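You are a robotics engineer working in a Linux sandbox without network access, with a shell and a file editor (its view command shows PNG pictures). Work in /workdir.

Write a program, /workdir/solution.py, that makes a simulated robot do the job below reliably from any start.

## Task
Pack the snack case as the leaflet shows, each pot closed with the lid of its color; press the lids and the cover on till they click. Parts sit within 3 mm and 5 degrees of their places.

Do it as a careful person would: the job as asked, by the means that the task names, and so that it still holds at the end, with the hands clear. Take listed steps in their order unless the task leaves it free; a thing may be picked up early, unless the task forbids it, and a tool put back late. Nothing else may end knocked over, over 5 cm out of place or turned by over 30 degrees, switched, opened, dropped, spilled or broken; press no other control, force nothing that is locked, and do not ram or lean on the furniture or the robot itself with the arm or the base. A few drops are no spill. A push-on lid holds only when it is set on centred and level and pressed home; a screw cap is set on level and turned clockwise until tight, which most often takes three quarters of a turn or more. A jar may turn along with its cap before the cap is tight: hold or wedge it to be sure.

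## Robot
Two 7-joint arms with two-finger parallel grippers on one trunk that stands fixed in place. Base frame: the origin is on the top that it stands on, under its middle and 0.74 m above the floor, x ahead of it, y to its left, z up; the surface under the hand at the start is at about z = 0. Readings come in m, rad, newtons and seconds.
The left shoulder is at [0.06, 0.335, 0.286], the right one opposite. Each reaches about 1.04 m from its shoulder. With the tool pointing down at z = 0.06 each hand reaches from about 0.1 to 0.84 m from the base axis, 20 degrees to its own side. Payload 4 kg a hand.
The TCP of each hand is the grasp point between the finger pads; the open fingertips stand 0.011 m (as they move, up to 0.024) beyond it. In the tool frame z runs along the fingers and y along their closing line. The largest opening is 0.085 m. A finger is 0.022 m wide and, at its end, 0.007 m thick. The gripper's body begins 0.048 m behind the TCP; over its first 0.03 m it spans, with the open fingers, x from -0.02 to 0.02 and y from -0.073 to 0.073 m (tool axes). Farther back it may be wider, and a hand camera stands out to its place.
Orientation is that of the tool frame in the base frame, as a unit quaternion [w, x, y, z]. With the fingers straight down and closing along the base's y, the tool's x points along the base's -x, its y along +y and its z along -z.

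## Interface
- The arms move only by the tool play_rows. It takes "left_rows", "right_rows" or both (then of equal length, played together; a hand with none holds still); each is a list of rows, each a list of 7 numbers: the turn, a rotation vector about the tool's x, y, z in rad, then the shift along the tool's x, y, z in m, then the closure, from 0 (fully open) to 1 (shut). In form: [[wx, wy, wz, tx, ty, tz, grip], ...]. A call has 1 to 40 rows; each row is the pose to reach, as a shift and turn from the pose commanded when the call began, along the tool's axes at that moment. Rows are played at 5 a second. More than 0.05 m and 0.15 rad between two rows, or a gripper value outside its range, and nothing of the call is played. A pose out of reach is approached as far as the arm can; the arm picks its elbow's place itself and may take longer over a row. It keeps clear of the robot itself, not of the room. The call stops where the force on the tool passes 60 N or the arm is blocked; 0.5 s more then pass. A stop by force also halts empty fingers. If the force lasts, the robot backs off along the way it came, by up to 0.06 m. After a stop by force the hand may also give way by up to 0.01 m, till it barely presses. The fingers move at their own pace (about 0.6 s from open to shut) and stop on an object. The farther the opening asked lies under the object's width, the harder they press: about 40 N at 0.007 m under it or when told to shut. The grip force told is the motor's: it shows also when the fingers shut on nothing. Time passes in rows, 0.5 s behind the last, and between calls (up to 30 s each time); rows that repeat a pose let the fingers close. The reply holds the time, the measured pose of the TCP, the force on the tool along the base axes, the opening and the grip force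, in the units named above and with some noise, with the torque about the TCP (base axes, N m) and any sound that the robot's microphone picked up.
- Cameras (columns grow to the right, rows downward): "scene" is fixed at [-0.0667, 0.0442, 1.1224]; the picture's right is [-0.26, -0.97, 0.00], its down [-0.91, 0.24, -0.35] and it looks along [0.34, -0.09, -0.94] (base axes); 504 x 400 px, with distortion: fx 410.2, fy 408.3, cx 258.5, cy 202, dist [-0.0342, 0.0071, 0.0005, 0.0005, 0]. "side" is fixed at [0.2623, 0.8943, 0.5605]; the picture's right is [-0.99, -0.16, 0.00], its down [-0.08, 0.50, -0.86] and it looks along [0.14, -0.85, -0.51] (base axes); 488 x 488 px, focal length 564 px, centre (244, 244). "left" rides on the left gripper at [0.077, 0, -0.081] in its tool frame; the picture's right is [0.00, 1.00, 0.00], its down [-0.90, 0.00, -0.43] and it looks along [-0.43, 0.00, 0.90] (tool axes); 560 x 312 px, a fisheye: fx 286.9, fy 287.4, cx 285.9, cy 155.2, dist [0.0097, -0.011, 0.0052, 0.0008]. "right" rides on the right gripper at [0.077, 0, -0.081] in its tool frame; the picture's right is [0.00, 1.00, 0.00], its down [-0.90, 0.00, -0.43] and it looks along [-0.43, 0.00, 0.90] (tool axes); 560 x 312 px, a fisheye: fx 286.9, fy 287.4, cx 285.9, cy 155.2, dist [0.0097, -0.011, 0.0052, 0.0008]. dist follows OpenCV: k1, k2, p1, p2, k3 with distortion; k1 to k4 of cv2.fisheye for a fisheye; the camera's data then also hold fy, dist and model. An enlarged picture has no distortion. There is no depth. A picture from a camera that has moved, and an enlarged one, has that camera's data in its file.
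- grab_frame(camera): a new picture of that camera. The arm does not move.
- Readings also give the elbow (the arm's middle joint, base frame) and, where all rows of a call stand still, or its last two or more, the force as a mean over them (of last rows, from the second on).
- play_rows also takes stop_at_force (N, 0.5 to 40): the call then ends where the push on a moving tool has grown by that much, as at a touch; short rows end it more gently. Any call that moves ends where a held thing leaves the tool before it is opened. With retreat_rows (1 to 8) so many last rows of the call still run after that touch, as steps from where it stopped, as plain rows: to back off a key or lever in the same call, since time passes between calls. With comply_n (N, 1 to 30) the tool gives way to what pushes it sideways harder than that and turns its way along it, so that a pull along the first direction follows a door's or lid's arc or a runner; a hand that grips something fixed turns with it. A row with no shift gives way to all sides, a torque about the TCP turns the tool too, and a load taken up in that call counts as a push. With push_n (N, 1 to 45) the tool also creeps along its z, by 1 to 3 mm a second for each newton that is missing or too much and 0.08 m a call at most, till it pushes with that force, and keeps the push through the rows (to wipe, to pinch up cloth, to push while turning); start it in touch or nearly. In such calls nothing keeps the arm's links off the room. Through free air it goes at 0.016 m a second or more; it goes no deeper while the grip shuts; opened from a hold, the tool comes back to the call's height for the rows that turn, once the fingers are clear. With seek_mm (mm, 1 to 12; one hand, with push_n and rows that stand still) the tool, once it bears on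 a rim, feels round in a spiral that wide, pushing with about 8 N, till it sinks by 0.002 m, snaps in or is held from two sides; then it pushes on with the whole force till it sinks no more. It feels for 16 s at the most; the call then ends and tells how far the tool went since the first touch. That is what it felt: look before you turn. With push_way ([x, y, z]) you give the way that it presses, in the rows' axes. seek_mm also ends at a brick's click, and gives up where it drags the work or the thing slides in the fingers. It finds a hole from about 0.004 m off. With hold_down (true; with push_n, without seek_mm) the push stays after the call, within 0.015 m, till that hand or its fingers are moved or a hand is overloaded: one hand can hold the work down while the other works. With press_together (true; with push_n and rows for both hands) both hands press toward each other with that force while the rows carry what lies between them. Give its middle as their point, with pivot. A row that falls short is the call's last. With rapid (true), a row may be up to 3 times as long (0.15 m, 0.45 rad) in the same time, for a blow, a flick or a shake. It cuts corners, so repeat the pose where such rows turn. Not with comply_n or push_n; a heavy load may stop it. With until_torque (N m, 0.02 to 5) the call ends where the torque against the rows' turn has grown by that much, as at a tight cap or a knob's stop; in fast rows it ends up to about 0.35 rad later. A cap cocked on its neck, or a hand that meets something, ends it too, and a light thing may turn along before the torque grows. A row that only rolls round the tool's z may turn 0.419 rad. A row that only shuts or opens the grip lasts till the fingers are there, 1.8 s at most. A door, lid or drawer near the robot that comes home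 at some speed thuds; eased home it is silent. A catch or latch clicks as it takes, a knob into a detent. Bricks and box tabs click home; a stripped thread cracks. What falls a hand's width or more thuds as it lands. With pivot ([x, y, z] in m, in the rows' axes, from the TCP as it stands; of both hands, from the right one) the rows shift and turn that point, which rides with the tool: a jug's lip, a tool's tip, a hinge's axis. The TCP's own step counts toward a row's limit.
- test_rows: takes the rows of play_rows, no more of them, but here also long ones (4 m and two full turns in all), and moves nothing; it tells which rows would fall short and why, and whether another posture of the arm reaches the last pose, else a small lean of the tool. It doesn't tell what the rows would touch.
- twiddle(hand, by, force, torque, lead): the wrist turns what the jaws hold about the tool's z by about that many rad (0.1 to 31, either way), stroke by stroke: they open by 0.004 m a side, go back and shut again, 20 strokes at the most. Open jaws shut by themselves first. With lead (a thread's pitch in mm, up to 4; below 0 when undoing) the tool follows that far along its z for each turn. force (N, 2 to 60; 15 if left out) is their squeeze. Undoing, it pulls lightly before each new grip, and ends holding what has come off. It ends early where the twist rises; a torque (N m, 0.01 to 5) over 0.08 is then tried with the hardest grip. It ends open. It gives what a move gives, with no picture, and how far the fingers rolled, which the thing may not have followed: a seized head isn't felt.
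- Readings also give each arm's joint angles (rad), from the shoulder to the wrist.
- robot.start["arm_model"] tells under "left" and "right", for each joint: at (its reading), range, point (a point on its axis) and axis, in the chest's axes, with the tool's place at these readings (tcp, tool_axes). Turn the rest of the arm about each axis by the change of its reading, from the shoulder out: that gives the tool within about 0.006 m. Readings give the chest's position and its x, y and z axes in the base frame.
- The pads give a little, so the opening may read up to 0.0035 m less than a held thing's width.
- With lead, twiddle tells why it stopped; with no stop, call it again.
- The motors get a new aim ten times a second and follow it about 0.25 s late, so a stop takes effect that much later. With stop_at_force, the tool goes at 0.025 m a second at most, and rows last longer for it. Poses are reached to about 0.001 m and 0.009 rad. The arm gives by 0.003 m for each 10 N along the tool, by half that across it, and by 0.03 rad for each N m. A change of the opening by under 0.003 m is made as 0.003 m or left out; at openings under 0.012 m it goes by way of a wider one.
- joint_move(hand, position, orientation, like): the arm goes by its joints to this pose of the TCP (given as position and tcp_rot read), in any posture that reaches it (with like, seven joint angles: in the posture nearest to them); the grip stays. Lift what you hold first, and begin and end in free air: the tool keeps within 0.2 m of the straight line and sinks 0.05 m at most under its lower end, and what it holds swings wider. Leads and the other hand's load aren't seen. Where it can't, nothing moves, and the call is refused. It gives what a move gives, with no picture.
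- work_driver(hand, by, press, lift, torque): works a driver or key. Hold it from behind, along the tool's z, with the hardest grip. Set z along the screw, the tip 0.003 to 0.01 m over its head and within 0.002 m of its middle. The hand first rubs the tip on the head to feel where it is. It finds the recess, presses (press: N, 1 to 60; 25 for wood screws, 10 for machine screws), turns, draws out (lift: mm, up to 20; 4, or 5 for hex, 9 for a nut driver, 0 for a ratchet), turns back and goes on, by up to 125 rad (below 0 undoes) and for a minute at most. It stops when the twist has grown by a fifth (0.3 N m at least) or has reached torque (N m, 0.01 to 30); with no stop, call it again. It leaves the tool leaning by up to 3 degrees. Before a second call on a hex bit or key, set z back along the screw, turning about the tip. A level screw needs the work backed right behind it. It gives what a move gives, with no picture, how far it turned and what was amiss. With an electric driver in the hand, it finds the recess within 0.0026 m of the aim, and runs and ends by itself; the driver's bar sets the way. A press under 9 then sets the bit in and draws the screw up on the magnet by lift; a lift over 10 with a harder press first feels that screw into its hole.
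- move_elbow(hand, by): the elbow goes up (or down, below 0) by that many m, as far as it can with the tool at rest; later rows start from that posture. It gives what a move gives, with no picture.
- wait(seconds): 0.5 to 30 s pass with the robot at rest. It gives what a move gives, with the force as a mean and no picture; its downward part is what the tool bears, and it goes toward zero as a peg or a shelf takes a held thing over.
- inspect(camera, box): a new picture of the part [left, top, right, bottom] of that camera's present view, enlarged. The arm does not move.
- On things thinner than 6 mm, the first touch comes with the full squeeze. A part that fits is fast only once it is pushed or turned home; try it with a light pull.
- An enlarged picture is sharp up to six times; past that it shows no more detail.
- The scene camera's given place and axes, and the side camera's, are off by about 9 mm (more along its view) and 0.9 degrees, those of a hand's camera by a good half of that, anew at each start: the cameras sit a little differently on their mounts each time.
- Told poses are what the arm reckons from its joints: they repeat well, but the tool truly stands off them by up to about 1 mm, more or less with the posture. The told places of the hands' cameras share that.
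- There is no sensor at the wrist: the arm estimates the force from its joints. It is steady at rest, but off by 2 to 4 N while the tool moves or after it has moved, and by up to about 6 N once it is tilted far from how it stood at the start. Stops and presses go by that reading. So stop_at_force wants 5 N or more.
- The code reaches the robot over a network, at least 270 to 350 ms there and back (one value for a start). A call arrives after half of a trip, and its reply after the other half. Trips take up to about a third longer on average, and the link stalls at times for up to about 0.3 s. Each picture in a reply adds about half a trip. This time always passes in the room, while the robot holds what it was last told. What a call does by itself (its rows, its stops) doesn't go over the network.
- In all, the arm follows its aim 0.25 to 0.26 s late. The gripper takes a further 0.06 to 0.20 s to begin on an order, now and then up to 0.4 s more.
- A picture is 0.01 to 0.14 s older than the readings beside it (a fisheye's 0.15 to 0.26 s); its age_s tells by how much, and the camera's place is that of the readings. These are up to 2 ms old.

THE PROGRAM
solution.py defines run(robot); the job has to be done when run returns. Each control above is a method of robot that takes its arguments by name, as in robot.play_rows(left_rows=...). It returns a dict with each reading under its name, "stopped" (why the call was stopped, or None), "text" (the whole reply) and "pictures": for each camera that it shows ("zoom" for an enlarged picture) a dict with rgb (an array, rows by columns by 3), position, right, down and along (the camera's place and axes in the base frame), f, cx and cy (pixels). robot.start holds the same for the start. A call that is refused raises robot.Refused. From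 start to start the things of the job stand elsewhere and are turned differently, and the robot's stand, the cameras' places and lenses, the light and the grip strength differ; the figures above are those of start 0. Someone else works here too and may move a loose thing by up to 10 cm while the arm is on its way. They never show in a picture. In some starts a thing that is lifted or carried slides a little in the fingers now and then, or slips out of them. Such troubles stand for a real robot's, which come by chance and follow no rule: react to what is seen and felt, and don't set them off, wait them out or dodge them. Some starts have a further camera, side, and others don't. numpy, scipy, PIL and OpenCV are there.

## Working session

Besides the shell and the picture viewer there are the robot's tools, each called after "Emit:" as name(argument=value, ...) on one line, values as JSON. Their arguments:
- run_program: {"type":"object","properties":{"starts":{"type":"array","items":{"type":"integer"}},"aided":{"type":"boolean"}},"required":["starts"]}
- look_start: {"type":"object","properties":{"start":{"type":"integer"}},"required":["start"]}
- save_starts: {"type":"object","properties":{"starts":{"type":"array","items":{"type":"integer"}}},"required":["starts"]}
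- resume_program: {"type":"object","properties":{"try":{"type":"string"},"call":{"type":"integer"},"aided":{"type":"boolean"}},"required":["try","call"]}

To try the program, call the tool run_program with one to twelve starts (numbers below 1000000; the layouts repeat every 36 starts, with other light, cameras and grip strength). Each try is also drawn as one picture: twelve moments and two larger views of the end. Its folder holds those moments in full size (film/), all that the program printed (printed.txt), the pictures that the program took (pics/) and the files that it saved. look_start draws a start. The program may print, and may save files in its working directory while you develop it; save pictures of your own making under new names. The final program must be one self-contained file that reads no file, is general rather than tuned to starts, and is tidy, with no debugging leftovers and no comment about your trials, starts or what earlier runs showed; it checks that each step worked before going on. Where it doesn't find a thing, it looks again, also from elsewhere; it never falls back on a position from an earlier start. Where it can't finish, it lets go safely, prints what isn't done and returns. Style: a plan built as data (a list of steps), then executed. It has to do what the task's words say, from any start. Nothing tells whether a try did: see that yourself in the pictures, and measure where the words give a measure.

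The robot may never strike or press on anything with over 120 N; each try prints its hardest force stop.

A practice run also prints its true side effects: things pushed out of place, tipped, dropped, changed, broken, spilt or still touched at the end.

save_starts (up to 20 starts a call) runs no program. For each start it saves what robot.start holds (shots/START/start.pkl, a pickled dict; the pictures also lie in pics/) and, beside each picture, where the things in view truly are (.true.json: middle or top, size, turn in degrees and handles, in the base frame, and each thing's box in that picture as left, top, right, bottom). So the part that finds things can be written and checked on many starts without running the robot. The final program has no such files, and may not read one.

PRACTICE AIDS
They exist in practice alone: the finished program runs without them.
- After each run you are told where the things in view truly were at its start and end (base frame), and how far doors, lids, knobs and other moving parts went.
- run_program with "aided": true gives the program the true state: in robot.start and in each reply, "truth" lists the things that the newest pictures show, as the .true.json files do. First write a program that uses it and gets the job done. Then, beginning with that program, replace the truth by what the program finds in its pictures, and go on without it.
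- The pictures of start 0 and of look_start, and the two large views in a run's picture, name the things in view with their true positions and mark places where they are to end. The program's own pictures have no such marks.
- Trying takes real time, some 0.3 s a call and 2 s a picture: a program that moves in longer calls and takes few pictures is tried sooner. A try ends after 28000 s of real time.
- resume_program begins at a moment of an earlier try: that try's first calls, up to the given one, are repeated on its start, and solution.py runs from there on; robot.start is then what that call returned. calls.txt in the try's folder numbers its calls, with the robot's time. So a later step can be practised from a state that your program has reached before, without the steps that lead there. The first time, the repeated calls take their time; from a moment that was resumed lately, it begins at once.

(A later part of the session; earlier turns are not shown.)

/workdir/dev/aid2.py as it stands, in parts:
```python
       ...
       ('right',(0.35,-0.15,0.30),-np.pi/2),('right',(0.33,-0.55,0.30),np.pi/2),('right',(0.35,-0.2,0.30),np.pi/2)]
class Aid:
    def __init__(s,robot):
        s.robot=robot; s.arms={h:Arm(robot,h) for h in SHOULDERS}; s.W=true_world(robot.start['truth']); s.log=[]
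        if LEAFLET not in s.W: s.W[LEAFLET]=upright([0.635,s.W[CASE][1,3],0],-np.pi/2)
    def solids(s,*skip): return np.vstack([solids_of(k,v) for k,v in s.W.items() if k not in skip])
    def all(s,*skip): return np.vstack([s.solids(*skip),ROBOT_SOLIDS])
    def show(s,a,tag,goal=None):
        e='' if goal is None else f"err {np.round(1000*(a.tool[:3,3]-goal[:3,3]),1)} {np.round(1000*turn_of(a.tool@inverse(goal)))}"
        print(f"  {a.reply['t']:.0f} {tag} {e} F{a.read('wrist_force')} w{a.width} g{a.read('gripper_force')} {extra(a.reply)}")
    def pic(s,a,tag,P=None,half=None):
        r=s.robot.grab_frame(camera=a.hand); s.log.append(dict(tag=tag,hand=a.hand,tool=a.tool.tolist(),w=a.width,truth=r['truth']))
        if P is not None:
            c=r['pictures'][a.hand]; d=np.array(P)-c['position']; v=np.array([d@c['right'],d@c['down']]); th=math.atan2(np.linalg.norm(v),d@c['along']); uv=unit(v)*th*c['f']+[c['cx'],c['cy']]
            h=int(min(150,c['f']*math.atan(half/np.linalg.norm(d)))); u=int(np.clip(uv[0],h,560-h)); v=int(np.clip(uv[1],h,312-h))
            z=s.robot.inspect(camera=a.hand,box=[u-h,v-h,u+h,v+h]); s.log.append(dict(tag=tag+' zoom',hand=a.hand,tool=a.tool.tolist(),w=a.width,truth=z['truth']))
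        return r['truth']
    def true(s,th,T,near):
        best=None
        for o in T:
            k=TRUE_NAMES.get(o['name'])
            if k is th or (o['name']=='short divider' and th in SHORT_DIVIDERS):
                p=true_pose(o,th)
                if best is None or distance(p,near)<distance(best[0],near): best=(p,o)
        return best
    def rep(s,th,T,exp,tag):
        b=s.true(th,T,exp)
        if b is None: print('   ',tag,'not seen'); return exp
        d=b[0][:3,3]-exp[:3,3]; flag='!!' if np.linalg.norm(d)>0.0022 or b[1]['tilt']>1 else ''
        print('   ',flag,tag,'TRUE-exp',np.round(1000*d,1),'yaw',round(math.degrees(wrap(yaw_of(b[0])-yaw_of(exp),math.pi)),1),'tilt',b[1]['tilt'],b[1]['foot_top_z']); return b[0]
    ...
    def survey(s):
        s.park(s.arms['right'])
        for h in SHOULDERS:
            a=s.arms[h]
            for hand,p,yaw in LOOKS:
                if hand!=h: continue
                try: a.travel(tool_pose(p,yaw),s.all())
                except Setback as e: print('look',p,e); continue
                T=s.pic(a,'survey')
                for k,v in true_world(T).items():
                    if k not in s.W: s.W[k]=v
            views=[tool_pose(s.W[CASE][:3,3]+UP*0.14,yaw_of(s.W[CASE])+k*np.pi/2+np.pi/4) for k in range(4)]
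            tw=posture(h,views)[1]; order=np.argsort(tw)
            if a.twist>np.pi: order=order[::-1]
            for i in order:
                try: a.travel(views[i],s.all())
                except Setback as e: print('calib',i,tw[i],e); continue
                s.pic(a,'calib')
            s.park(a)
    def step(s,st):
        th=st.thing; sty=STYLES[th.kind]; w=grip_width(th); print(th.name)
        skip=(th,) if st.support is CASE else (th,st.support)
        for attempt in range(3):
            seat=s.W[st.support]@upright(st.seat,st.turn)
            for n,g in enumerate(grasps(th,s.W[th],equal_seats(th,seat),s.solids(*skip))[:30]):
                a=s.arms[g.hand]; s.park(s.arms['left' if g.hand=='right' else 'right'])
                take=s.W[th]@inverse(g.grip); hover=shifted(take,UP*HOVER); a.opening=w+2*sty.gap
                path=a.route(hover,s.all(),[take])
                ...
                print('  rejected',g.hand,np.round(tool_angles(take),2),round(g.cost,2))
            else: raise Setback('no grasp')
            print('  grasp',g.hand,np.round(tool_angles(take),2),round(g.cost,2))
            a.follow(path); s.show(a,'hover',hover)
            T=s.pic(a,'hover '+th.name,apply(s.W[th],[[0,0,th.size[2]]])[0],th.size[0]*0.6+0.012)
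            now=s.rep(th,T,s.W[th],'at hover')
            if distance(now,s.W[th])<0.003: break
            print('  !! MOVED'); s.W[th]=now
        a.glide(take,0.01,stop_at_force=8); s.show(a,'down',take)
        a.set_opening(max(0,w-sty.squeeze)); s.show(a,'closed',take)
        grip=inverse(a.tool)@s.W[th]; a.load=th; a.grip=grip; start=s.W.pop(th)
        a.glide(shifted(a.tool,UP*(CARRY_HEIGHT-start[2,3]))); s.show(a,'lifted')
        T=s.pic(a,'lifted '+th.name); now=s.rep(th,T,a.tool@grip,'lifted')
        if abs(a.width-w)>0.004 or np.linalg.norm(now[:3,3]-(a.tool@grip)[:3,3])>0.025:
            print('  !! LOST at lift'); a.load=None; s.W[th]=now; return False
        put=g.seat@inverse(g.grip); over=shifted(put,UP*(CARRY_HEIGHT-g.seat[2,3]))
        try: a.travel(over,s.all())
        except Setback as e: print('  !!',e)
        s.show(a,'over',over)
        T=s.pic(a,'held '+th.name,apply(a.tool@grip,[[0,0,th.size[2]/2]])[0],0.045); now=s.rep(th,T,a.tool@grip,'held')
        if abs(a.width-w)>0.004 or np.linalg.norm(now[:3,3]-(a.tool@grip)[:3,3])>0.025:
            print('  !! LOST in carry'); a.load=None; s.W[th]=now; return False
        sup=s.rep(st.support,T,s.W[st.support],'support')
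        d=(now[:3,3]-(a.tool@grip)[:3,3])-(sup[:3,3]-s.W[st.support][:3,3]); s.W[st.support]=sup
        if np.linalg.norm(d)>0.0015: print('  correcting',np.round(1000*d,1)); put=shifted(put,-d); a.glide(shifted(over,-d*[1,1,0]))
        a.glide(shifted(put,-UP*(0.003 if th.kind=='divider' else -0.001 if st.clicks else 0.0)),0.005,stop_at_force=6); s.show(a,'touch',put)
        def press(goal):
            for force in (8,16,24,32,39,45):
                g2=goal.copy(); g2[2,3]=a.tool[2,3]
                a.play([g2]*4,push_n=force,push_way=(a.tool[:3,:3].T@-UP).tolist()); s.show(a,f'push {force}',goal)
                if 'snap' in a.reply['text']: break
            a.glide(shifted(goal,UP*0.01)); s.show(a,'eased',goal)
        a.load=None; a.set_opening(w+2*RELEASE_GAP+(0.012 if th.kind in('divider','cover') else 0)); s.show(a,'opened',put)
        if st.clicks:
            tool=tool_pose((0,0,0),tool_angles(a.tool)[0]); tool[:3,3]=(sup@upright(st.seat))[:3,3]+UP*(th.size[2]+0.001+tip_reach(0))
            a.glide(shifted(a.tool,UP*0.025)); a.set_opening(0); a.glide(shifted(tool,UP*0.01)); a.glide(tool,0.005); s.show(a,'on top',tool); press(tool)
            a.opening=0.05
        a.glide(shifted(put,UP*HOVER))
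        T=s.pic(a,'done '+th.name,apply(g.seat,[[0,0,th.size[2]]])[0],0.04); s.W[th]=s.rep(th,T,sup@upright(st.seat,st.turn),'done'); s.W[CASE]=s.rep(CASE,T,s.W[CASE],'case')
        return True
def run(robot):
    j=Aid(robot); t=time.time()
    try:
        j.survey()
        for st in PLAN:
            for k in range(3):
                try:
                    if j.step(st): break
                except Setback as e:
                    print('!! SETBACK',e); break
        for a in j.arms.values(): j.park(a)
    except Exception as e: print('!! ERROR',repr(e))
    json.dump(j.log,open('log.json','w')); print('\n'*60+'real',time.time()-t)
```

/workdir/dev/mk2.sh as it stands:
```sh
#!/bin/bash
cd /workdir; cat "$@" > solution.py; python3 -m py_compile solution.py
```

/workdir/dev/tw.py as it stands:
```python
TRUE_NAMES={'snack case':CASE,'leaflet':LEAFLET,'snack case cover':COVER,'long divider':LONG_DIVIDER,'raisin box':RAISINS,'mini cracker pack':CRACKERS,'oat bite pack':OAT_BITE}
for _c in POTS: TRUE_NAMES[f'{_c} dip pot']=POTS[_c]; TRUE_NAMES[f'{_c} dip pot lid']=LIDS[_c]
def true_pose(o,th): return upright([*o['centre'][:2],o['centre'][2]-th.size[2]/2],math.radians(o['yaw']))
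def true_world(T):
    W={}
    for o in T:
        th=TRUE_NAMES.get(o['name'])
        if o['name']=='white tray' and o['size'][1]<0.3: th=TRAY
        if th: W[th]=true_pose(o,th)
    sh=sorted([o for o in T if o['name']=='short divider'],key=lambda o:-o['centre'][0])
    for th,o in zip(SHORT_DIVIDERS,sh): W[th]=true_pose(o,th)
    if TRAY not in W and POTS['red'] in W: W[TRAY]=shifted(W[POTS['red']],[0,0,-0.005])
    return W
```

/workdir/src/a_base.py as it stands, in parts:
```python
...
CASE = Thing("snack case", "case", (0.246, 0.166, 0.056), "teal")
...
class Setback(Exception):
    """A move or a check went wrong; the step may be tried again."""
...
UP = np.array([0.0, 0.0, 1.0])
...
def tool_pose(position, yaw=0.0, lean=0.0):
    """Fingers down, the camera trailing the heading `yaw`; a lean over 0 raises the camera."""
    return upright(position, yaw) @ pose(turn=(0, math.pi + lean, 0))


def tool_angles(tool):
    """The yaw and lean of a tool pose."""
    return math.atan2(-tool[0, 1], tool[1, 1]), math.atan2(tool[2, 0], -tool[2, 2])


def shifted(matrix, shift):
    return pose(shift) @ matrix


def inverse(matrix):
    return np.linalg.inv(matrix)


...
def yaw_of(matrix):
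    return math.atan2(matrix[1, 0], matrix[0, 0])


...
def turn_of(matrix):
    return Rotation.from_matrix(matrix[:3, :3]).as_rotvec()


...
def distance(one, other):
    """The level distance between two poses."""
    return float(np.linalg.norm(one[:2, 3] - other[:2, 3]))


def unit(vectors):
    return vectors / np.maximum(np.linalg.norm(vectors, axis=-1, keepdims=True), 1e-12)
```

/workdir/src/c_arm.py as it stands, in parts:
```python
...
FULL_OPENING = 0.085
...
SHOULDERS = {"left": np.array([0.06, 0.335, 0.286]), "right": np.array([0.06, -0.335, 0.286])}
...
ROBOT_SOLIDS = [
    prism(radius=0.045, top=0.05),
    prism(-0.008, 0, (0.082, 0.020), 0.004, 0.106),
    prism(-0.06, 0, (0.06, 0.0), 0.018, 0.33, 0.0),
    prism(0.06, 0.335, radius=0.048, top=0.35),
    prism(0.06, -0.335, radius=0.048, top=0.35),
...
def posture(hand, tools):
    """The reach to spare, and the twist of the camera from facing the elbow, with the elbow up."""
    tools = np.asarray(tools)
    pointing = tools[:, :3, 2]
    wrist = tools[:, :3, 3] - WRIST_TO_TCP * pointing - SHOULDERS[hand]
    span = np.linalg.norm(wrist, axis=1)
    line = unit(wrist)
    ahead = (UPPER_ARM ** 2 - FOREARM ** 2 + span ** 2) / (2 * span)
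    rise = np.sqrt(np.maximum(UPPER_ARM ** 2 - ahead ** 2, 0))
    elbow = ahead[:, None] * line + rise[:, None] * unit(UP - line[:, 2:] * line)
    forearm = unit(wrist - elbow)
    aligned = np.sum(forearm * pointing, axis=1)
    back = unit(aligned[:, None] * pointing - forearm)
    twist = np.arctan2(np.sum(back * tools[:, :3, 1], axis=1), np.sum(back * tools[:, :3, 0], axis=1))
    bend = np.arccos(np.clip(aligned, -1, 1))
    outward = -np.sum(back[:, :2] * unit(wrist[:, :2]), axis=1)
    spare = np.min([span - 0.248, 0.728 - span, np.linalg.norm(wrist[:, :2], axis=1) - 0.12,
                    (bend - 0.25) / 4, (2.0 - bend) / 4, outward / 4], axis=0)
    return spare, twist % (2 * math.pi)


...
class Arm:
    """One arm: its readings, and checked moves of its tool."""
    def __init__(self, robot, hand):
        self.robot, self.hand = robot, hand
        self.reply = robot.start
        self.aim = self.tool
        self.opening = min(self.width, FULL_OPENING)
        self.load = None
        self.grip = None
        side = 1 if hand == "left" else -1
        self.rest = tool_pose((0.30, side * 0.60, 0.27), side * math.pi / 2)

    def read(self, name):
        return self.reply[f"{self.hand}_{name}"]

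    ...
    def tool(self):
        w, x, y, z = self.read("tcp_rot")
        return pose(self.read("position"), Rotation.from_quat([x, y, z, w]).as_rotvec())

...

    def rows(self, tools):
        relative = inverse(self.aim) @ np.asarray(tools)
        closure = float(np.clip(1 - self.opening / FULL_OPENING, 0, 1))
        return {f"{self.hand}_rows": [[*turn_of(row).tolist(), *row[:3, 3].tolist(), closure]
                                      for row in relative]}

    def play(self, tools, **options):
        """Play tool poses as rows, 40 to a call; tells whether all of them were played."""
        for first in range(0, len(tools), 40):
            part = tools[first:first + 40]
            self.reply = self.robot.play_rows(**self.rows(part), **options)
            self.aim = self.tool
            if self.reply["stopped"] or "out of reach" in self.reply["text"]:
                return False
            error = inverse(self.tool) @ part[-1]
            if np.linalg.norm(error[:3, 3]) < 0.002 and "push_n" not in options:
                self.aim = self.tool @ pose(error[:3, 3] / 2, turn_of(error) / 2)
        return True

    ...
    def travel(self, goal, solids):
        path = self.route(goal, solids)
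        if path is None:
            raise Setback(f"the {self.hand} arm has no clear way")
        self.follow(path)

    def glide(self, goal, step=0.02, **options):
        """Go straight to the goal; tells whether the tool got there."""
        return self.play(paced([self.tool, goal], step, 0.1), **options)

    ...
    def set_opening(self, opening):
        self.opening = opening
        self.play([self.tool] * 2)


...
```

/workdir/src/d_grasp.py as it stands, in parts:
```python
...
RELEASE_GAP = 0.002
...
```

```bash
cd /workdir && cat > dev/k1.py <<'EOF'
class Spy:
    def __init__(s,r): s.r=r; s.start=r.start; s.Refused=r.Refused
    def test_rows(s,**k):
        try: o=s.r.test_rows(**k)
        except s.r.Refused as e: print('   REFUSED',e); raise
        if 'fall short' in o['text']: print('   TEST',o['text'][:330].replace('\n',' | '))
        return o
    def __getattr__(s,n): return getattr(s.r,n)
def run(robot):
    robot=Spy(robot); arms={h:Arm(robot,h) for h in SHOULDERS}
    def st(a): print(a.hand,np.round(a.tool[:3,3],3),'tw',round(a.twist,2),a.read('joint angles'),a.read('elbow'))
    def go(a,g):
        try: a.travel(g,np.array(ROBOT_SOLIDS))
        except Setback as e: print(e)
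        st(a)
    for a in arms.values(): st(a)
    R,L=arms['right'],arms['left']
    go(R,R.rest)
    for p,y in [((0.35,0.25,0.30),np.pi/2),((0.33,0.60,0.30),-np.pi/2),((0.35,0.22,0.30),-np.pi/2)]: go(L,tool_pose(p,y))
    go(L,L.rest)
    for p,y in [((0.35,-0.15,0.30),-np.pi/2),((0.33,-0.55,0.30),np.pi/2),((0.35,-0.2,0.30),np.pi/2)]: go(R,tool_pose(p,y))
EOF
dev/mk2.sh src/a_base.py src/c_arm.py dev/k1.py
```

```text
(no output)
```

Emit:
run_program(starts=[1,4])

```text
start 1: the program ran to its end; ended at 29 s after 22 calls; force stops 0; side effects: none; picture: runs/011_start1/film.png
truly, at the start (base frame, m): snack case middle [0.361, -0.099, 0.028], turned -92.0 degrees; long divider middle [0.298, -0.404, 0.03], turned -90.0 degrees; short divider middle [0.258, -0.404, 0.03], turned -90.0 degrees; short divider middle [0.218, -0.403, 0.03], turned -90.0 degrees; red dip pot middle [0.36, 0.223, 0.023], turned -89.0 degrees; yellow dip pot middle [0.361, 0.138, 0.023], turned -89.0 degrees; blue dip pot middle [0.321, 0.299, 0.023], turned -6.0 degrees; raisin box middle [0.448, 0.194, 0.016], turned -113.0 degrees; mini cracker pack middle [0.449, 0.28, 0.02], turned 148.0 degrees; oat bite pack middle [0.171, 0.111, 0.01], turned 52.0 degrees; red dip pot lid middle [0.218, 0.032, 0.006], turned 153.0 degrees; yellow dip pot lid middle [0.269, 0.155, 0.011], turned 109.0 degrees; blue dip pot lid middle [0.225, -0.157, 0.006], turned -70.0 degrees; snack case cover middle [0.407, -0.404, 0.02], turned -90.0 degrees; white tray middle [0.343, -0.404, 0.012], turned -90.0 degrees; white tray middle [0.36, 0.223, 0.006], turned -89.0 degrees
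truly, at the end (base frame, m): snack case middle [0.361, -0.099, 0.028], turned -92.0 degrees; long divider middle [0.298, -0.404, 0.03], turned -90.0 degrees; short divider middle [0.258, -0.404, 0.03], turned -90.0 degrees; short divider middle [0.218, -0.403, 0.03], turned -90.0 degrees; red dip pot middle [0.36, 0.223, 0.023], turned -89.0 degrees; yellow dip pot middle [0.361, 0.138, 0.023], turned -89.0 degrees; blue dip pot middle [0.321, 0.299, 0.023], turned -6.0 degrees; raisin box middle [0.448, 0.194, 0.016], turned -113.0 degrees; mini cracker pack middle [0.449, 0.28, 0.02], turned 148.0 degrees; oat bite pack middle [0.171, 0.111, 0.01], turned 52.0 degrees; red dip pot lid middle [0.218, 0.032, 0.006], turned 153.0 degrees; yellow dip pot lid middle [0.269, 0.155, 0.011], turned 109.0 degrees; blue dip pot lid middle [0.225, -0.157, 0.006], turned -70.0 degrees; snack case cover middle [0.407, -0.404, 0.02], turned -90.0 degrees; white tray middle [0.343, -0.404, 0.012], turned -90.0 degrees; leaflet middle [0.637, -0.084, 0.133], turned -88.0 degrees
ure of the arm reaches the last pose)
the right arm has no clear way
right [ 0.503 -0.361  0.292] tw 0.06 [0.635, 0.487, 1.114, 1.52, -0.44, 1.407, -2.637] [0.2279, -0.217, 0.6551]
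left [0.35 0.25 0.3 ] tw 1.86 [-0.187, 0.017, -0.459, 1.871, 0.012, 1.253, 1.299] [0.063, 0.3369, 0.707]
   TEST left hand would fall short: row 9 (row 9: joint 6, 7 at its end (1 is at the shoulder); short by 0.009 m and 1.187 rad; another posture of the arm reaches the last pose)
   TEST left hand would fall short: row 9 (row 9: joint 6, 7 at its end (1 is at the shoulder); short by 0.009 m and 1.187 rad; another posture of the arm reaches the last pose)
   TEST left hand would fall short: row 9 (row 9: joint 6, 7 at its end (1 is at the shoulder); short by 0.01 m and 1.187 rad; another posture of the arm reaches the last pose)
   TEST left hand would fall short: row 9 (row 9: joint 6, 7 at its end (1 is at the shoulder); short by 0.01 m and 1.187 rad; another posture of the arm reaches the last pose)
the left arm has no clear way
left [0.35 0.25 0.3 ] tw 1.86 [-0.187, 0.017, -0.459, 1.871, 0.012, 1.253, 1.299] [0.063, 0.3369, 0.707]
left [0.35 0.22 0.3 ] tw 5.09 [-0.017, 0.042, -0.391, 1.845, 0.019, 1.26, -1.95] [0.0751, 0.3361, 0.7061]
left [0.298 0.6   0.269] tw 0.73 [-0.709, 0.168, 0.171, 1.803, -0.035, 1.178, 2.459] [0.1112, 0.3809, 0.6998]
   TEST right hand would fall short: row 10, 11, 12, 13, 14 (row 10: joint 6, 7 at its end (1 is at the shoulder); short by 0.008 m and 2.042 rad; another posture of the arm reaches the last pose)
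   TEST right hand would fall short: row 10, 11, 12, 13, 14 (row 10: joint 6, 7 at its end (1 is at the shoulder); short by 0.007 m and 2.077 rad; another posture of the arm reaches the last pose)
   TEST right hand would fall short: row 10, 11, 12, 13, 14 (row 10: joint 6, 7 at its end (1 is at the shoulder); short by 0.008 m and 2.217 rad; another posture of the arm reaches the last pose)
   TEST right hand would fall short: row 10, 11, 12, 13, 14 (row 10: joint 6, 7 at its end (1 is at the shoulder); short by 0.008 m and 2.234 rad; another posture of the arm reaches the last pose)
the right arm has no clear way
right [ 0.503 -0.361  0.292] tw 0.06 [0.635, 0.487, 1.114, 1.52, -0.44, 1.407, -2.637] [0.2279, -0.217, 0.6551]
right [ 0.329 -0.55   0.3  ] tw 2.24 [0.11, 0.143, 0.927, 1.78, -0.12, 1.281, -0.726] [0.126, -0.3311, 0.7021]
right [ 0.35 -0.2   0.3 ] tw 1.13 [0.681, 0.042, 0.272, 1.845, -0.009, 1.262, -1.977] [0.0781, -0.3218, 0.706]

start 4: the program ran to its end; ended at 32 s after 20 calls; force stops 0; side effects: none; picture: runs/011_start4/film.png
truly, at the start (base frame, m): snack case middle [0.377, -0.141, 0.028], turned -88.0 degrees; long divider middle [0.313, -0.427, 0.03], turned -92.0 degrees; short divider middle [0.273, -0.425, 0.03], turned -92.0 degrees; short divider middle [0.233, -0.424, 0.03], turned -92.0 degrees; red dip pot middle [0.345, 0.155, 0.023], turned -90.0 degrees; yellow dip pot middle [0.237, -0.065, 0.018], turned 43.0 degrees; blue dip pot middle [0.308, 0.063, 0.023], turned 80.0 degrees; raisin box middle [0.433, 0.07, 0.016], turned -85.0 degrees; mini cracker pack middle [0.513, 0.125, 0.015], turned 12.0 degrees; oat bite pack middle [0.285, 0.365, 0.01], turned -24.0 degrees; red dip pot lid middle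 [0.556, 0.227, 0.006], turned 86.0 degrees; yellow dip pot lid middle [0.237, 0.216, 0.011], turned -77.0 degrees; blue dip pot lid middle [0.13, 0.072, 0.006], turned -162.0 degrees; snack case cover middle [0.422, -0.43, 0.02], turned -92.0 degrees; leaflet middle [0.643, -0.178, 0.133], turned -88.0 degrees; white tray middle [0.345, 0.155, 0.006], turned -90.0 degrees
truly, at the end (base frame, m): snack case middle [0.377, -0.141, 0.028], turned -88.0 degrees; long divider middle [0.313, -0.427, 0.03], turned -92.0 degrees; short divider middle [0.273, -0.425, 0.03], turned -92.0 degrees; short divider middle [0.233, -0.424, 0.03], turned -92.0 degrees; red dip pot middle [0.345, 0.155, 0.023], turned -90.0 degrees; yellow dip pot middle [0.237, -0.065, 0.018], turned 43.0 degrees; blue dip pot middle [0.308, 0.063, 0.023], turned 80.0 degrees; raisin box middle [0.433, 0.07, 0.016], turned -85.0 degrees; mini cracker pack middle [0.513, 0.125, 0.015], turned 12.0 degrees; oat bite pack middle [0.285, 0.365, 0.01], turned -24.0 degrees; red dip pot lid middle [0.556, 0.227, 0.006], turned 86.0 degrees; yellow dip pot lid middle [0.237, 0.216, 0.011], turned -77.0 degrees; blue dip pot lid middle [0.13, 0.072, 0.006], turned -162.0 degrees; snack case cover middle [0.422, -0.43, 0.02], turned -92.0 degrees; leaflet middle [0.643, -0.178, 0.133], turned -88.0 degrees; white tray middle [0.358, -0.428, 0.012], turned -92.0 degrees
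, 2.459] [0.2079, 0.336, 0.68]
right [ 0.494 -0.226  0.263] tw 6.04 [-0.445, 0.62, -1.152, 1.525, 0.572, 1.37, 2.389] [0.273, -0.4409, 0.6322]
right [ 0.299 -0.6    0.27 ] tw 5.55 [-1.553, 0.276, -0.887, 1.775, 0.227, 1.201, 2.173] [0.0542, -0.44, 0.692]
left [0.349 0.25  0.3  ] tw 1.86 [-0.103, 0.016, -0.374, 1.871, 0.007, 1.257, 1.299] [0.064, 0.336, 0.707]
left [0.331 0.6   0.3  ] tw 3.94 [-0.586, 0.192, 0.244, 1.672, -0.045, 1.285, -0.73] [0.1249, 0.38, 0.6991]
left [0.35 0.22 0.3 ] tw 5.09 [0.052, 0.033, -0.318, 1.854, 0.012, 1.251, -1.943] [0.072, 0.3349, 0.7061]
left [0.3  0.6  0.27] tw 0.75 [-0.588, 0.169, 0.304, 1.801, -0.051, 1.183, 2.473] [0.117, 0.3751, 0.7]
right [ 0.35  -0.15   0.299] tw 4.15 [-1.553, -0.365, -1.688, 1.752, -0.37, 1.361, 1.51] [0.045, -0.1751, 0.677]
   TEST right hand would fall short: row 9 (row 9: joint 6, 7 at its end (1 is at the shoulder); short by 0.008 m and 1.012 rad; another posture of the arm reaches the last pose)
   TEST right hand would fall short: row 9 (row 9: joint 6, 7 at its end (1 is at the shoulder); short by 0.008 m and 1.012 rad; another posture of the arm reaches the last pose)
   TEST right hand would fall short: row 9 (row 9: joint 6, 7 at its end (1 is at the shoulder); short by 0.009 m and 1.012 rad; another posture of the arm reaches the last pose)
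   TEST right hand would fall short: row 9 (row 9: joint 6, 7 at its end (1 is at the shoulder); short by 0.009 m and 1.012 rad; another posture of the arm reaches the last pose)
the right arm has no clear way
right [ 0.35  -0.15   0.299] tw 4.15 [-1.553, -0.365, -1.688, 1.752, -0.37, 1.361, 1.51] [0.045, -0.1751, 0.677]
   TEST right hand would fall short: row 9 (row 9: joint 7 at its end (1 is at the shoulder); short by 0.001 m and 1.309 rad; another posture of the arm reaches the last pose)
   TEST right hand would fall short: row 9 (row 9: joint 7 at its end (1 is at the shoulder); short by 0.001 m and 1.309 rad; another posture of the arm reaches the last pose)
   TEST right hand would fall short: row 9 (row 9: joint 7 at its end (1 is at the shoulder); short by 0.005 m and 1.309 rad; another posture of the arm reaches the last pose)
   TEST right hand would fall short: row 9 (row 9: joint 7 at its end (1 is at the shoulder); short by 0.005 m and 1.309 rad; another posture of the arm reaches the last pose)
the right arm has no clear way
right [ 0.35  -0.15   0.299] tw 4.15 [-1.553, -0.365, -1.688, 1.752, -0.37, 1.361, 1.51] [0.045, -0.1751, 0.677]
```

```bash
cd /workdir && python3 - <<'EOF'
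s=open('src/c_arm.py').read()
old=s[s.index('    def rows(self, tools):'):s.index('    def play(self')]
new='''    def rows(self, tools):
        """Tool poses as rows, with the turn running on past half a circle."""
        closure = float(np.clip(1 - self.opening / FULL_OPENING, 0, 1))
        rows, last = [], np.zeros(3)
        for relative in inverse(self.aim) @ np.asarray(tools):
            turn = turn_of(relative)
            last = min(turn, turn - 2 * math.pi * unit(turn), key=lambda way: np.linalg.norm(way - last))
            rows.append([*last.tolist(), *relative[:3, 3].tolist(), closure])
        return {f"{self.hand}_rows": rows}

'''
s=s.replace(old,new)
open('src/c_arm.py','w').write(s)
s=open('dev/k1.py').read()
s=s[:s.index("    go(R,R.rest)")]+'''    go(R,R.rest)
    for tw in (0.3,5.9,0.4,3.14,6.0,1.0,3.14): go(L,tool_pose((0.46,0.335,0.15),tw,0.3 if tw>5 else 0))
    print(robot.test_rows(**L.rows([shifted(L.tool,[0.0,0,0.01])]))['text'][:900])
    r=robot.joint_move(hand='left',position=[0.50,0.335,0.33],orientation=[0,1,0,0],like=[0,0.45,0,1.4,0,1.3,0]); L.reply=r; st(L); print(r['text'][:300])
'''
open('dev/k1.py','w').write(s)
EOF
dev/mk2.sh src/a_base.py src/c_arm.py dev/k1.py
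```

```text
(no output)
```

Emit:
run_program(starts=[1], aided=true)

```text
start 1: the program ran to its end; ended at 63 s after 20 calls; force stops 0; side effects: none; picture: runs/012_start1/film.png
truly, at the start (base frame, m): snack case middle [0.361, -0.099, 0.028], turned -92.0 degrees; long divider middle [0.298, -0.404, 0.03], turned -90.0 degrees; short divider middle [0.258, -0.404, 0.03], turned -90.0 degrees; short divider middle [0.218, -0.403, 0.03], turned -90.0 degrees; red dip pot middle [0.36, 0.223, 0.023], turned -89.0 degrees; yellow dip pot middle [0.361, 0.138, 0.023], turned -89.0 degrees; blue dip pot middle [0.321, 0.299, 0.023], turned -6.0 degrees; raisin box middle [0.448, 0.194, 0.016], turned -113.0 degrees; mini cracker pack middle [0.449, 0.28, 0.02], turned 148.0 degrees; oat bite pack middle [0.171, 0.111, 0.01], turned 52.0 degrees; red dip pot lid middle [0.218, 0.032, 0.006], turned 153.0 degrees; yellow dip pot lid middle [0.269, 0.155, 0.011], turned 109.0 degrees; blue dip pot lid middle [0.225, -0.157, 0.006], turned -70.0 degrees; snack case cover middle [0.407, -0.404, 0.02], turned -90.0 degrees; white tray middle [0.343, -0.404, 0.012], turned -90.0 degrees; white tray middle [0.36, 0.223, 0.006], turned -89.0 degrees
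truly, at the end (base frame, m): snack case middle [0.361, -0.099, 0.028], turned -92.0 degrees; long divider middle [0.298, -0.404, 0.03], turned -90.0 degrees; short divider middle [0.258, -0.404, 0.03], turned -90.0 degrees; short divider middle [0.218, -0.403, 0.03], turned -90.0 degrees; red dip pot middle [0.36, 0.223, 0.023], turned -89.0 degrees; yellow dip pot middle [0.361, 0.138, 0.023], turned -89.0 degrees; blue dip pot middle [0.321, 0.299, 0.023], turned -6.0 degrees; raisin box middle [0.448, 0.194, 0.016], turned -113.0 degrees; mini cracker pack middle [0.449, 0.28, 0.02], turned 148.0 degrees; oat bite pack middle [0.171, 0.111, 0.01], turned 52.0 degrees; red dip pot lid middle [0.218, 0.032, 0.006], turned 153.0 degrees; yellow dip pot lid middle [0.269, 0.155, 0.011], turned 109.0 degrees; blue dip pot lid middle [0.225, -0.157, 0.006], turned -70.0 degrees; snack case cover middle [0.407, -0.404, 0.02], turned -90.0 degrees; white tray middle [0.343, -0.404, 0.012], turned -90.0 degrees; white tray middle [0.36, 0.223, 0.006], turned -89.0 degrees
left [0.44  0.133 0.329] tw 0.49 [-0.03, 0.374, -0.744, 1.431, 0.251, 1.435, 2.428] [0.209, 0.342, 0.679]
right [ 0.503 -0.361  0.292] tw 0.06 [0.635, 0.487, 1.114, 1.52, -0.44, 1.407, -2.637] [0.2279, -0.217, 0.6551]
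right [ 0.3   -0.6    0.271] tw 5.55 [-0.469, 0.169, 0.449, 1.81, -0.08, 1.178, 2.508] [0.123, -0.369, 0.7]
left [0.46  0.335 0.15 ] tw 0.3 [-0.421, 0.48, -0.562, 1.885, 0.325, 0.869, 2.539] [0.2321, 0.4141, 0.6611]
left [0.46  0.335 0.15 ] tw 6.02 [0.637, 0.757, 0.976, 1.649, -0.436, 1.307, -2.318] [0.2999, 0.162, 0.5881]
left [0.46  0.335 0.15 ] tw 0.4 [-0.4, 0.471, -0.534, 1.885, 0.307, 0.867, 2.452] [0.2309, 0.409, 0.6618]
left [0.46  0.335 0.15 ] tw 3.14 [0.094, 0.408, 0.148, 1.908, -0.08, 0.829, 0.094] [0.227, 0.3199, 0.6722]
left [0.46  0.334 0.15 ] tw 6.09 [0.606, 0.75, 0.951, 1.642, -0.445, 1.319, -2.405] [0.304, 0.1709, 0.5901]
left [0.46  0.335 0.15 ] tw 0.99 [-0.312, 0.45, -0.403, 1.887, 0.225, 0.853, 1.937] [0.2299, 0.391, 0.666]
left [0.46  0.336 0.15 ] tw 3.14 [0.079, 0.41, 0.129, 1.904, -0.07, 0.833, 0.089] [0.229, 0.3221, 0.6709]
every row is in reach
left [0.5   0.336 0.33 ] tw 3.13 [-0.014, 0.314, 0.005, 1.401, -0.005, 1.428, 0.023] [0.19, 0.3373, 0.6859]
t: 63.2
left_position: [0.5002, 0.3356, 0.3305]
left_tcp_rot: [0.002, 1.0, -0.002, -0.002]
left_wrist_force: [0.7, 0.5, 2.6]
left_torque: [-0.08, 0.05, 0.09]
left_grip_width: 0.0852
left_gripper_force: 0.0
left_joint angles: [-0.014, 0.314, 0.005, 1.401, -0.005, 1.428, 0.023]
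left_elbow: [0.19, 0.33
```

```bash
cd /workdir && cut -c1-250 runs/012_start1/printed.txt | head -30
```

```text
left [0.44  0.133 0.329] tw 0.49 [-0.03, 0.374, -0.744, 1.431, 0.251, 1.435, 2.428] [0.209, 0.342, 0.679]
right [ 0.503 -0.361  0.292] tw 0.06 [0.635, 0.487, 1.114, 1.52, -0.44, 1.407, -2.637] [0.2279, -0.217, 0.6551]
right [ 0.3   -0.6    0.271] tw 5.55 [-0.469, 0.169, 0.449, 1.81, -0.08, 1.178, 2.508] [0.123, -0.369, 0.7]
left [0.46  0.335 0.15 ] tw 0.3 [-0.421, 0.48, -0.562, 1.885, 0.325, 0.869, 2.539] [0.2321, 0.4141, 0.6611]
left [0.46  0.335 0.15 ] tw 6.02 [0.637, 0.757, 0.976, 1.649, -0.436, 1.307, -2.318] [0.2999, 0.162, 0.5881]
left [0.46  0.335 0.15 ] tw 0.4 [-0.4, 0.471, -0.534, 1.885, 0.307, 0.867, 2.452] [0.2309, 0.409, 0.6618]
left [0.46  0.335 0.15 ] tw 3.14 [0.094, 0.408, 0.148, 1.908, -0.08, 0.829, 0.094] [0.227, 0.3199, 0.6722]
left [0.46  0.334 0.15 ] tw 6.09 [0.606, 0.75, 0.951, 1.642, -0.445, 1.319, -2.405] [0.304, 0.1709, 0.5901]
left [0.46  0.335 0.15 ] tw 0.99 [-0.312, 0.45, -0.403, 1.887, 0.225, 0.853, 1.937] [0.2299, 0.391, 0.666]
left [0.46  0.336 0.15 ] tw 3.14 [0.079, 0.41, 0.129, 1.904, -0.07, 0.833, 0.089] [0.229, 0.3221, 0.6709]
every row is in reach
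left [0.5   0.336 0.33 ] tw 3.13 [-0.014, 0.314, 0.005, 1.401, -0.005, 1.428, 0.023] [0.19, 0.3373, 0.6859]
t: 63.2
left_position: [0.5002, 0.3356, 0.3305]
left_tcp_rot: [0.002, 1.0, -0.002, -0.002]
left_wrist_force: [0.7, 0.5, 2.6]
left_torque: [-0.08, 0.05, 0.09]
left_grip_width: 0.0852
left_gripper_force: 0.0
left_joint angles: [-0.014, 0.314, 0.005, 1.401, -0.005, 1.428, 0.023]
left_elbow: [0.19, 0.33
```

```bash
cd /workdir && python3 - <<'EOF'
s=open('src/c_arm.py').read()
s=s.replace('''    spare = np.min([span - 0.248, 0.728 - span, np.linalg.norm(wrist[:, :2], axis=1) - 0.12,
                    (bend - 0.25) / 4, (2.0 - bend) / 4, outward / 4], axis=0)''','''    elbow_out = np.sum(elbow[:, :2] * unit(wrist[:, :2]), axis=1)
    spare = np.min([span - 0.248, 0.728 - span, np.linalg.norm(wrist[:, :2], axis=1) - 0.12,
                    elbow_out - 0.03, (bend - 0.25) / 4, (2.0 - bend) / 4, outward / 4], axis=0)''')
s=s.replace("self.rest = tool_pose((0.30, side * 0.60, 0.27), side * math.pi / 2)","self.rest = tool_pose((0.25, side * 0.68, 0.25), -side * math.pi / 2)")
open('src/c_arm.py','w').write(s)
s=open('dev/aid2.py').read()
a=s.index('LOOKS=');b=s.index('class Aid')
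s=s[:a]+"LOOKS=[(h,(x,sd*y,0.27),-sd*np.pi/2) for h,sd in(('left',1),('right',-1)) for x,y in((0.36,0.58),(0.43,0.35),(0.38,0.10))]\n"+s[b:]
s=s.replace("views=[tool_pose(s.W[CASE][:3,3]+UP*0.14,yaw_of(s.W[CASE])+k*np.pi/2+np.pi/4) for k in range(4)]","hd=math.atan2(*(s.W[CASE][:3,3]-SHOULDERS[h])[1::-1]); views=[tool_pose(s.W[CASE][:3,3]+UP*0.14,hd+k*np.pi/2+np.pi/4) for k in range(4)]")
a=s.index('        def press(goal):');b=s.index('        a.load=None; a.set_opening(w+2*RELEASE_GAP')
s=s[:a]+'''        def press(goal):
            for force in (15,25,35,45):
                a.play([a.aim]*5,push_n=force,push_way=(a.tool[:3,:3].T@-UP).tolist()); s.show(a,f'push {force}',goal)
                if 'snap' in a.reply['text']: break
            a.glide(shifted(a.aim,UP*0.04)); s.show(a,'eased',goal)
'''+s[b:]
s=s.replace('''        try: a.travel(over,s.all())
        except Setback as e: print('  !!',e)
''','''        try: a.travel(over,s.all())
        except Setback as e:
            print('  !!',e,a.read('joint angles'),np.round(a.tool[:3,3],3),np.round(tool_angles(a.tool),2),np.round(over[:3,3],3),np.round(tool_angles(over),2))
            if 'no clear' in str(e): raise RuntimeError('stuck')
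''')
s=s.replace('''        a.glide(take,0.01,stop_at_force=8); s.show(a,'down',take)
''','''        a.glide(take,0.01,stop_at_force=8); s.show(a,'down',take)
        T=s.pic(a,'down '+th.name); now=s.rep(th,T,s.W[th],'at down')
        if distance(now,s.W[th])>0.003 or a.reply['stopped']:
            print('  !! MOVED late'); s.W[th]=now; a.glide(hover); return False
''')
s=s.replace('''            print('  !! LOST at lift'); a.load=None; s.W[th]=now; return False''','''            print('  !! LOST at lift'); return s.lost(a,th,now)''')
s=s.replace('''            print('  !! LOST in carry'); a.load=None; s.W[th]=now; return False''','''            print('  !! LOST in carry'); return s.lost(a,th,now)''')
s=s.replace('''    def step(s,st):''','''    def lost(s,a,th,now):
        a.load=None; a.opening=0.06; a.glide(shifted(a.tool,UP*0.05)); T=s.pic(a,'lost '+th.name)+s.robot.grab_frame(camera='scene')['truth']; s.log.append(dict(tag='scene',truth=T))
        b=s.true(th,T,now); print('  !! LANDED',b and b[1],np.round(a.tool[:3,3],3))
        if b is None or b[1]['tilt']>5: raise Setback('fallen')
        s.W[th]=b[0]; return False
    def step(s,st):''')
s=s.replace("for k in range(3):\n                try:","for k in range(4):\n                try:").replace("print('\\n'*60+'real'","print('.'*2500+'real'")
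s=s.replace("            for k in range(4):\n                try:","            if st.support not in j.W: continue\n            for k in range(4):\n                try:")
s=s.replace("print('.'*2500+'real'","print(' '*2500+'real'")
open('dev/aid2.py','w').write(s)
EOF
dev/mk2.sh src/a_base.py src/c_arm.py src/d_grasp.py dev/tw.py dev/aid2.py; python3 dev/t_plan.py | tail -8
```

```text
28 r+0.2/0.7 l+0.3/0.8 r-0.4/1.2 r    /0.4 r    /0.8 r    /0.2 l    /0.3 r    /0.7 r    /0.3 r+0.2/1.9 r    /1.4 l    /1.1 r    /0.2 4s
29 r+0.2/0.3 l+0.2/0.7 l+0.2/0.6 l    /0.3 l    /0.2 l    /0.2 l    /0.3 r    /0.3 r    /0.3 l    /0.6 l+0.2/2.1 l    /0.9 r    /0.1 6s
30 r+0.2/0.3 l+0.2/0.7 l+0.2/0.6 r+0.2/1.4 r    /0.2 r    /0.2 l    /0.3 r    /0.7 l    /0.6 l    /0.6 r    /1.2 r    /0.9 r    /0.1 4s
31 l+0.2/0.3 l    /0.5 l+0.3/2.0 r    /0.8 l    /0.2 r    /0.2 r    /0.6 l    /0.3 l    /0.6 r    /1.2 l    /1.1 l    /0.9 r    /0.5 4s
32 r+0.2/0.4 l+0.2/0.6 l+0.2/0.6 r+0.2/2.0 l    /0.2 r    /0.2 r    /1.6 l    /0.3 l    /0.3 l    /1.3 l    /1.6 l    /1.5 r    /0.1 4s
33 l+0.2/0.3 l    /0.5 l+0.3/1.9 r    /0.2 r    /0.2 r    /0.2 l    /0.5 r    /0.3 r+0.2/1.7 l    /0.6 r    /1.1 r    /0.8 r    /0.5 4s
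34 l    /0.1 l    /0.5 l    /0.4 l    /0.2 l    /0.2 l    /0.6 r    /0.6 r+0.3/3.8 l    /0.4 l    /0.9 r    /1.3 r+0.2/2.0 l    /0.1 3s
35 r+0.2/0.3 l+0.2/0.7 l+0.2/0.6 r    /0.2 l    /0.2 l    /0.2 l    /0.3 r    /0.3 r    /0.3 l    /0.6 l    /1.1 r    /0.8 r    /0.1 5s
```

Emit:
run_program(starts=[1,3,4,5,6,7,8,9,10,11], aided=true)

```text
start 1: the program ran to its end; ended at 557 s after 344 calls; force stops 0; side effects: none; picture: runs/013_start1/film.png
truly, at the start (base frame, m): snack case middle [0.361, -0.099, 0.028], turned -92.0 degrees; long divider middle [0.298, -0.404, 0.03], turned -90.0 degrees; short divider middle [0.258, -0.404, 0.03], turned -90.0 degrees; short divider middle [0.218, -0.403, 0.03], turned -90.0 degrees; red dip pot middle [0.36, 0.223, 0.023], turned -89.0 degrees; yellow dip pot middle [0.361, 0.138, 0.023], turned -89.0 degrees; blue dip pot middle [0.321, 0.299, 0.023], turned -6.0 degrees; raisin box middle [0.448, 0.194, 0.016], turned -113.0 degrees; mini cracker pack middle [0.449, 0.28, 0.02], turned 148.0 degrees; oat bite pack middle [0.171, 0.111, 0.01], turned 52.0 degrees; red dip pot lid middle [0.218, 0.032, 0.006], turned 153.0 degrees; yellow dip pot lid middle [0.269, 0.155, 0.011], turned 109.0 degrees; blue dip pot lid middle [0.225, -0.157, 0.006], turned -70.0 degrees; snack case cover middle [0.407, -0.404, 0.02], turned -90.0 degrees; white tray middle [0.343, -0.404, 0.012], turned -90.0 degrees; white tray middle [0.36, 0.223, 0.006], turned -89.0 degrees
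truly, at the end (base frame, m): snack case middle [0.361, -0.099, 0.028], turned -92.0 degrees; long divider middle [0.361, -0.099, 0.027], turned -92.0 degrees; short divider middle [0.362, -0.06, 0.027], turned -2.0 degrees; short divider middle [0.36, -0.14, 0.027], turned 178.0 degrees; red dip pot middle [0.403, -0.021, 0.024], turned 118.0 degrees; yellow dip pot middle [0.321, -0.098, 0.024], turned 134.0 degrees; blue dip pot middle [0.4, -0.181, 0.024], turned -32.0 degrees; raisin box middle [0.382, 0.076, 0.021], turned -100.0 degrees; mini cracker pack middle [0.401, -0.1, 0.021], turned -92.0 degrees; oat bite pack middle [0.318, -0.177, 0.016], turned -92.0 degrees; red dip pot lid middle [0.403, -0.021, 0.041], turned 72.0 degrees; yellow dip pot lid middle [0.321, -0.098, 0.041], turned 73.0 degrees; blue dip pot lid middle [0.4, -0.181, 0.041], turned 72.0 degrees; snack case cover middle [0.361, -0.099, 0.063], turned -92.0 degrees; white tray middle [0.342, -0.404, 0.012], turned -90.0 degrees
                                                                                                                                                                                                                                                                                                                                                                                                                                                                                                                                                                                                                                                                                                                                                                                                                                                                                                                                                                                                                                                                                                                                                                                                                                                                                                                                                                                                                         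                                                                                                                                                                                                                                                                                                                                                                                                                                                                                                                                                                                                                                                                                                                                                                                                                                                                                                                                                                                                                                                                                                                                                    real 643.2304127216339

start 3: the program ran to its end; ended at 465 s after 285 calls; force stops 0; side effects: none; picture: runs/013_start3/film.png
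truly, at the start (base frame, m): snack case middle [0.355, -0.04, 0.028], turned -90.0 degrees; long divider middle [0.303, -0.329, 0.03], turned -87.0 degrees; short divider middle [0.263, -0.332, 0.03], turned -87.0 degrees; short divider middle [0.223, -0.334, 0.03], turned -87.0 degrees; red dip pot middle [0.365, 0.25, 0.023], turned -88.0 degrees; yellow dip pot middle [0.102, 0.14, 0.018], turned 2.0 degrees; blue dip pot middle [0.362, 0.335, 0.023], turned -88.0 degrees; raisin box middle [0.48, 0.206, 0.016], turned 101.0 degrees; mini cracker pack middle [0.23, -0.004, 0.015], turned 96.0 degrees; oat bite pack middle [0.483, 0.438, 0.01], turned 158.0 degrees; red dip pot lid middle [0.336, 0.438, 0.006], turned 22.0 degrees; yellow dip pot lid middle [0.254, 0.356, 0.011], turned -136.0 degrees; blue dip pot lid middle [0.334, 0.174, 0.011], turned 127.0 degrees; snack case cover middle [0.411, -0.323, 0.02], turned -87.0 degrees; leaflet middle [0.641, -0.079, 0.133], turned -91.0 degrees; white tray middle [0.365, 0.25, 0.006], turned -88.0 degrees
truly, at the end (base frame, m): snack case middle [0.355, -0.04, 0.028], turned -90.0 degrees; long divider middle [0.387, -0.038, 0.027], turned -74.0 degrees; short divider middle [0.355, 0.0, 0.046], turned 0.0 degrees; short divider middle [0.354, -0.078, 0.056], turned 2.0 degrees; red dip pot middle [0.394, 0.041, 0.024], turned -120.0 degrees; yellow dip pot middle [0.316, -0.041, 0.024], turned 120.0 degrees; blue dip pot middle [0.349, -0.124, 0.026], turned -72.0 degrees; raisin box middle [0.48, 0.206, 0.016], turned 101.0 degrees; mini cracker pack middle [0.23, -0.004, 0.015], turned 96.0 degrees; oat bite pack middle [0.483, 0.438, 0.01], turned 158.0 degrees; red dip pot lid middle [0.394,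 0.041, 0.041], turned -31.0 degrees; yellow dip pot lid middle [0.316, -0.041, 0.041], turned 29.0 degrees; blue dip pot lid middle [0.349, -0.124, 0.045], turned 92.0 degrees; snack case cover middle [0.351, -0.04, 0.082], turned -91.0 degrees; white tray middle [0.348, -0.327, 0.012], turned -87.0 degrees
                                                                                                                                                                                                                                                                                                                                                                                                                                                                                                                                                                                                                                                                                                                                                                                                                                                                                                                                                                                                                                                                                                                                                                                                                                                                                                                                                                                                                                                                                                                                                                                                                                                                                                                                                                                                                                                                                                                                                                                                                                                                                                                                                                          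                                                                                                                                                                                                                                                                                                                                                                                                   real 583.3110485076904

start 4: the program ran to its end; ended at 561 s after 350 calls; force stops 0; side effects: none; picture: runs/013_start4/film.png
truly, at the start (base frame, m): snack case middle [0.377, -0.141, 0.028], turned -88.0 degrees; long divider middle [0.313, -0.427, 0.03], turned -92.0 degrees; short divider middle [0.273, -0.425, 0.03], turned -92.0 degrees; short divider middle [0.233, -0.424, 0.03], turned -92.0 degrees; red dip pot middle [0.345, 0.155, 0.023], turned -90.0 degrees; yellow dip pot middle [0.237, -0.065, 0.018], turned 43.0 degrees; blue dip pot middle [0.308, 0.063, 0.023], turned 80.0 degrees; raisin box middle [0.433, 0.07, 0.016], turned -85.0 degrees; mini cracker pack middle [0.513, 0.125, 0.015], turned 12.0 degrees; oat bite pack middle [0.285, 0.365, 0.01], turned -24.0 degrees; red dip pot lid middle [0.556, 0.227, 0.006], turned 86.0 degrees; yellow dip pot lid middle [0.237, 0.216, 0.011], turned -77.0 degrees; blue dip pot lid middle [0.13, 0.072, 0.006], turned -162.0 degrees; snack case cover middle [0.422, -0.43, 0.02], turned -92.0 degrees; leaflet middle [0.643, -0.178, 0.133], turned -88.0 degrees; white tray middle [0.345, 0.155, 0.006], turned -90.0 degrees
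truly, at the end (base frame, m): snack case middle [0.376, -0.141, 0.028], turned -89.0 degrees; long divider middle [0.376, -0.141, 0.027], turned -89.0 degrees; short divider middle [0.375, -0.101, 0.027], turned 1.0 degrees; short divider middle [0.377, -0.181, 0.027], turned 1.0 degrees; red dip pot middle [0.414, -0.06, 0.024], turned 121.0 degrees; yellow dip pot middle [0.336, -0.142, 0.024], turned -90.0 degrees; blue dip pot middle [0.418, -0.222, 0.024], turned -104.0 degrees; raisin box middle [0.335, -0.061, 0.017], turned -89.0 degrees; mini cracker pack middle [0.416, -0.141, 0.021], turned -89.0 degrees; oat bite pack middle [0.337, -0.221, 0.016], turned -89.0 degrees; red dip pot lid middle [0.414, -0.06, 0.041], turned 106.0 degrees; yellow dip pot lid middle [0.336, -0.142, 0.041], turned 42.0 degrees; blue dip pot lid middle [0.418, -0.222, 0.041], turned 134.0 degrees; snack case cover middle [0.376, -0.141, 0.063], turned -89.0 degrees; white tray middle [0.358, -0.428, 0.012], turned -92.0 degrees
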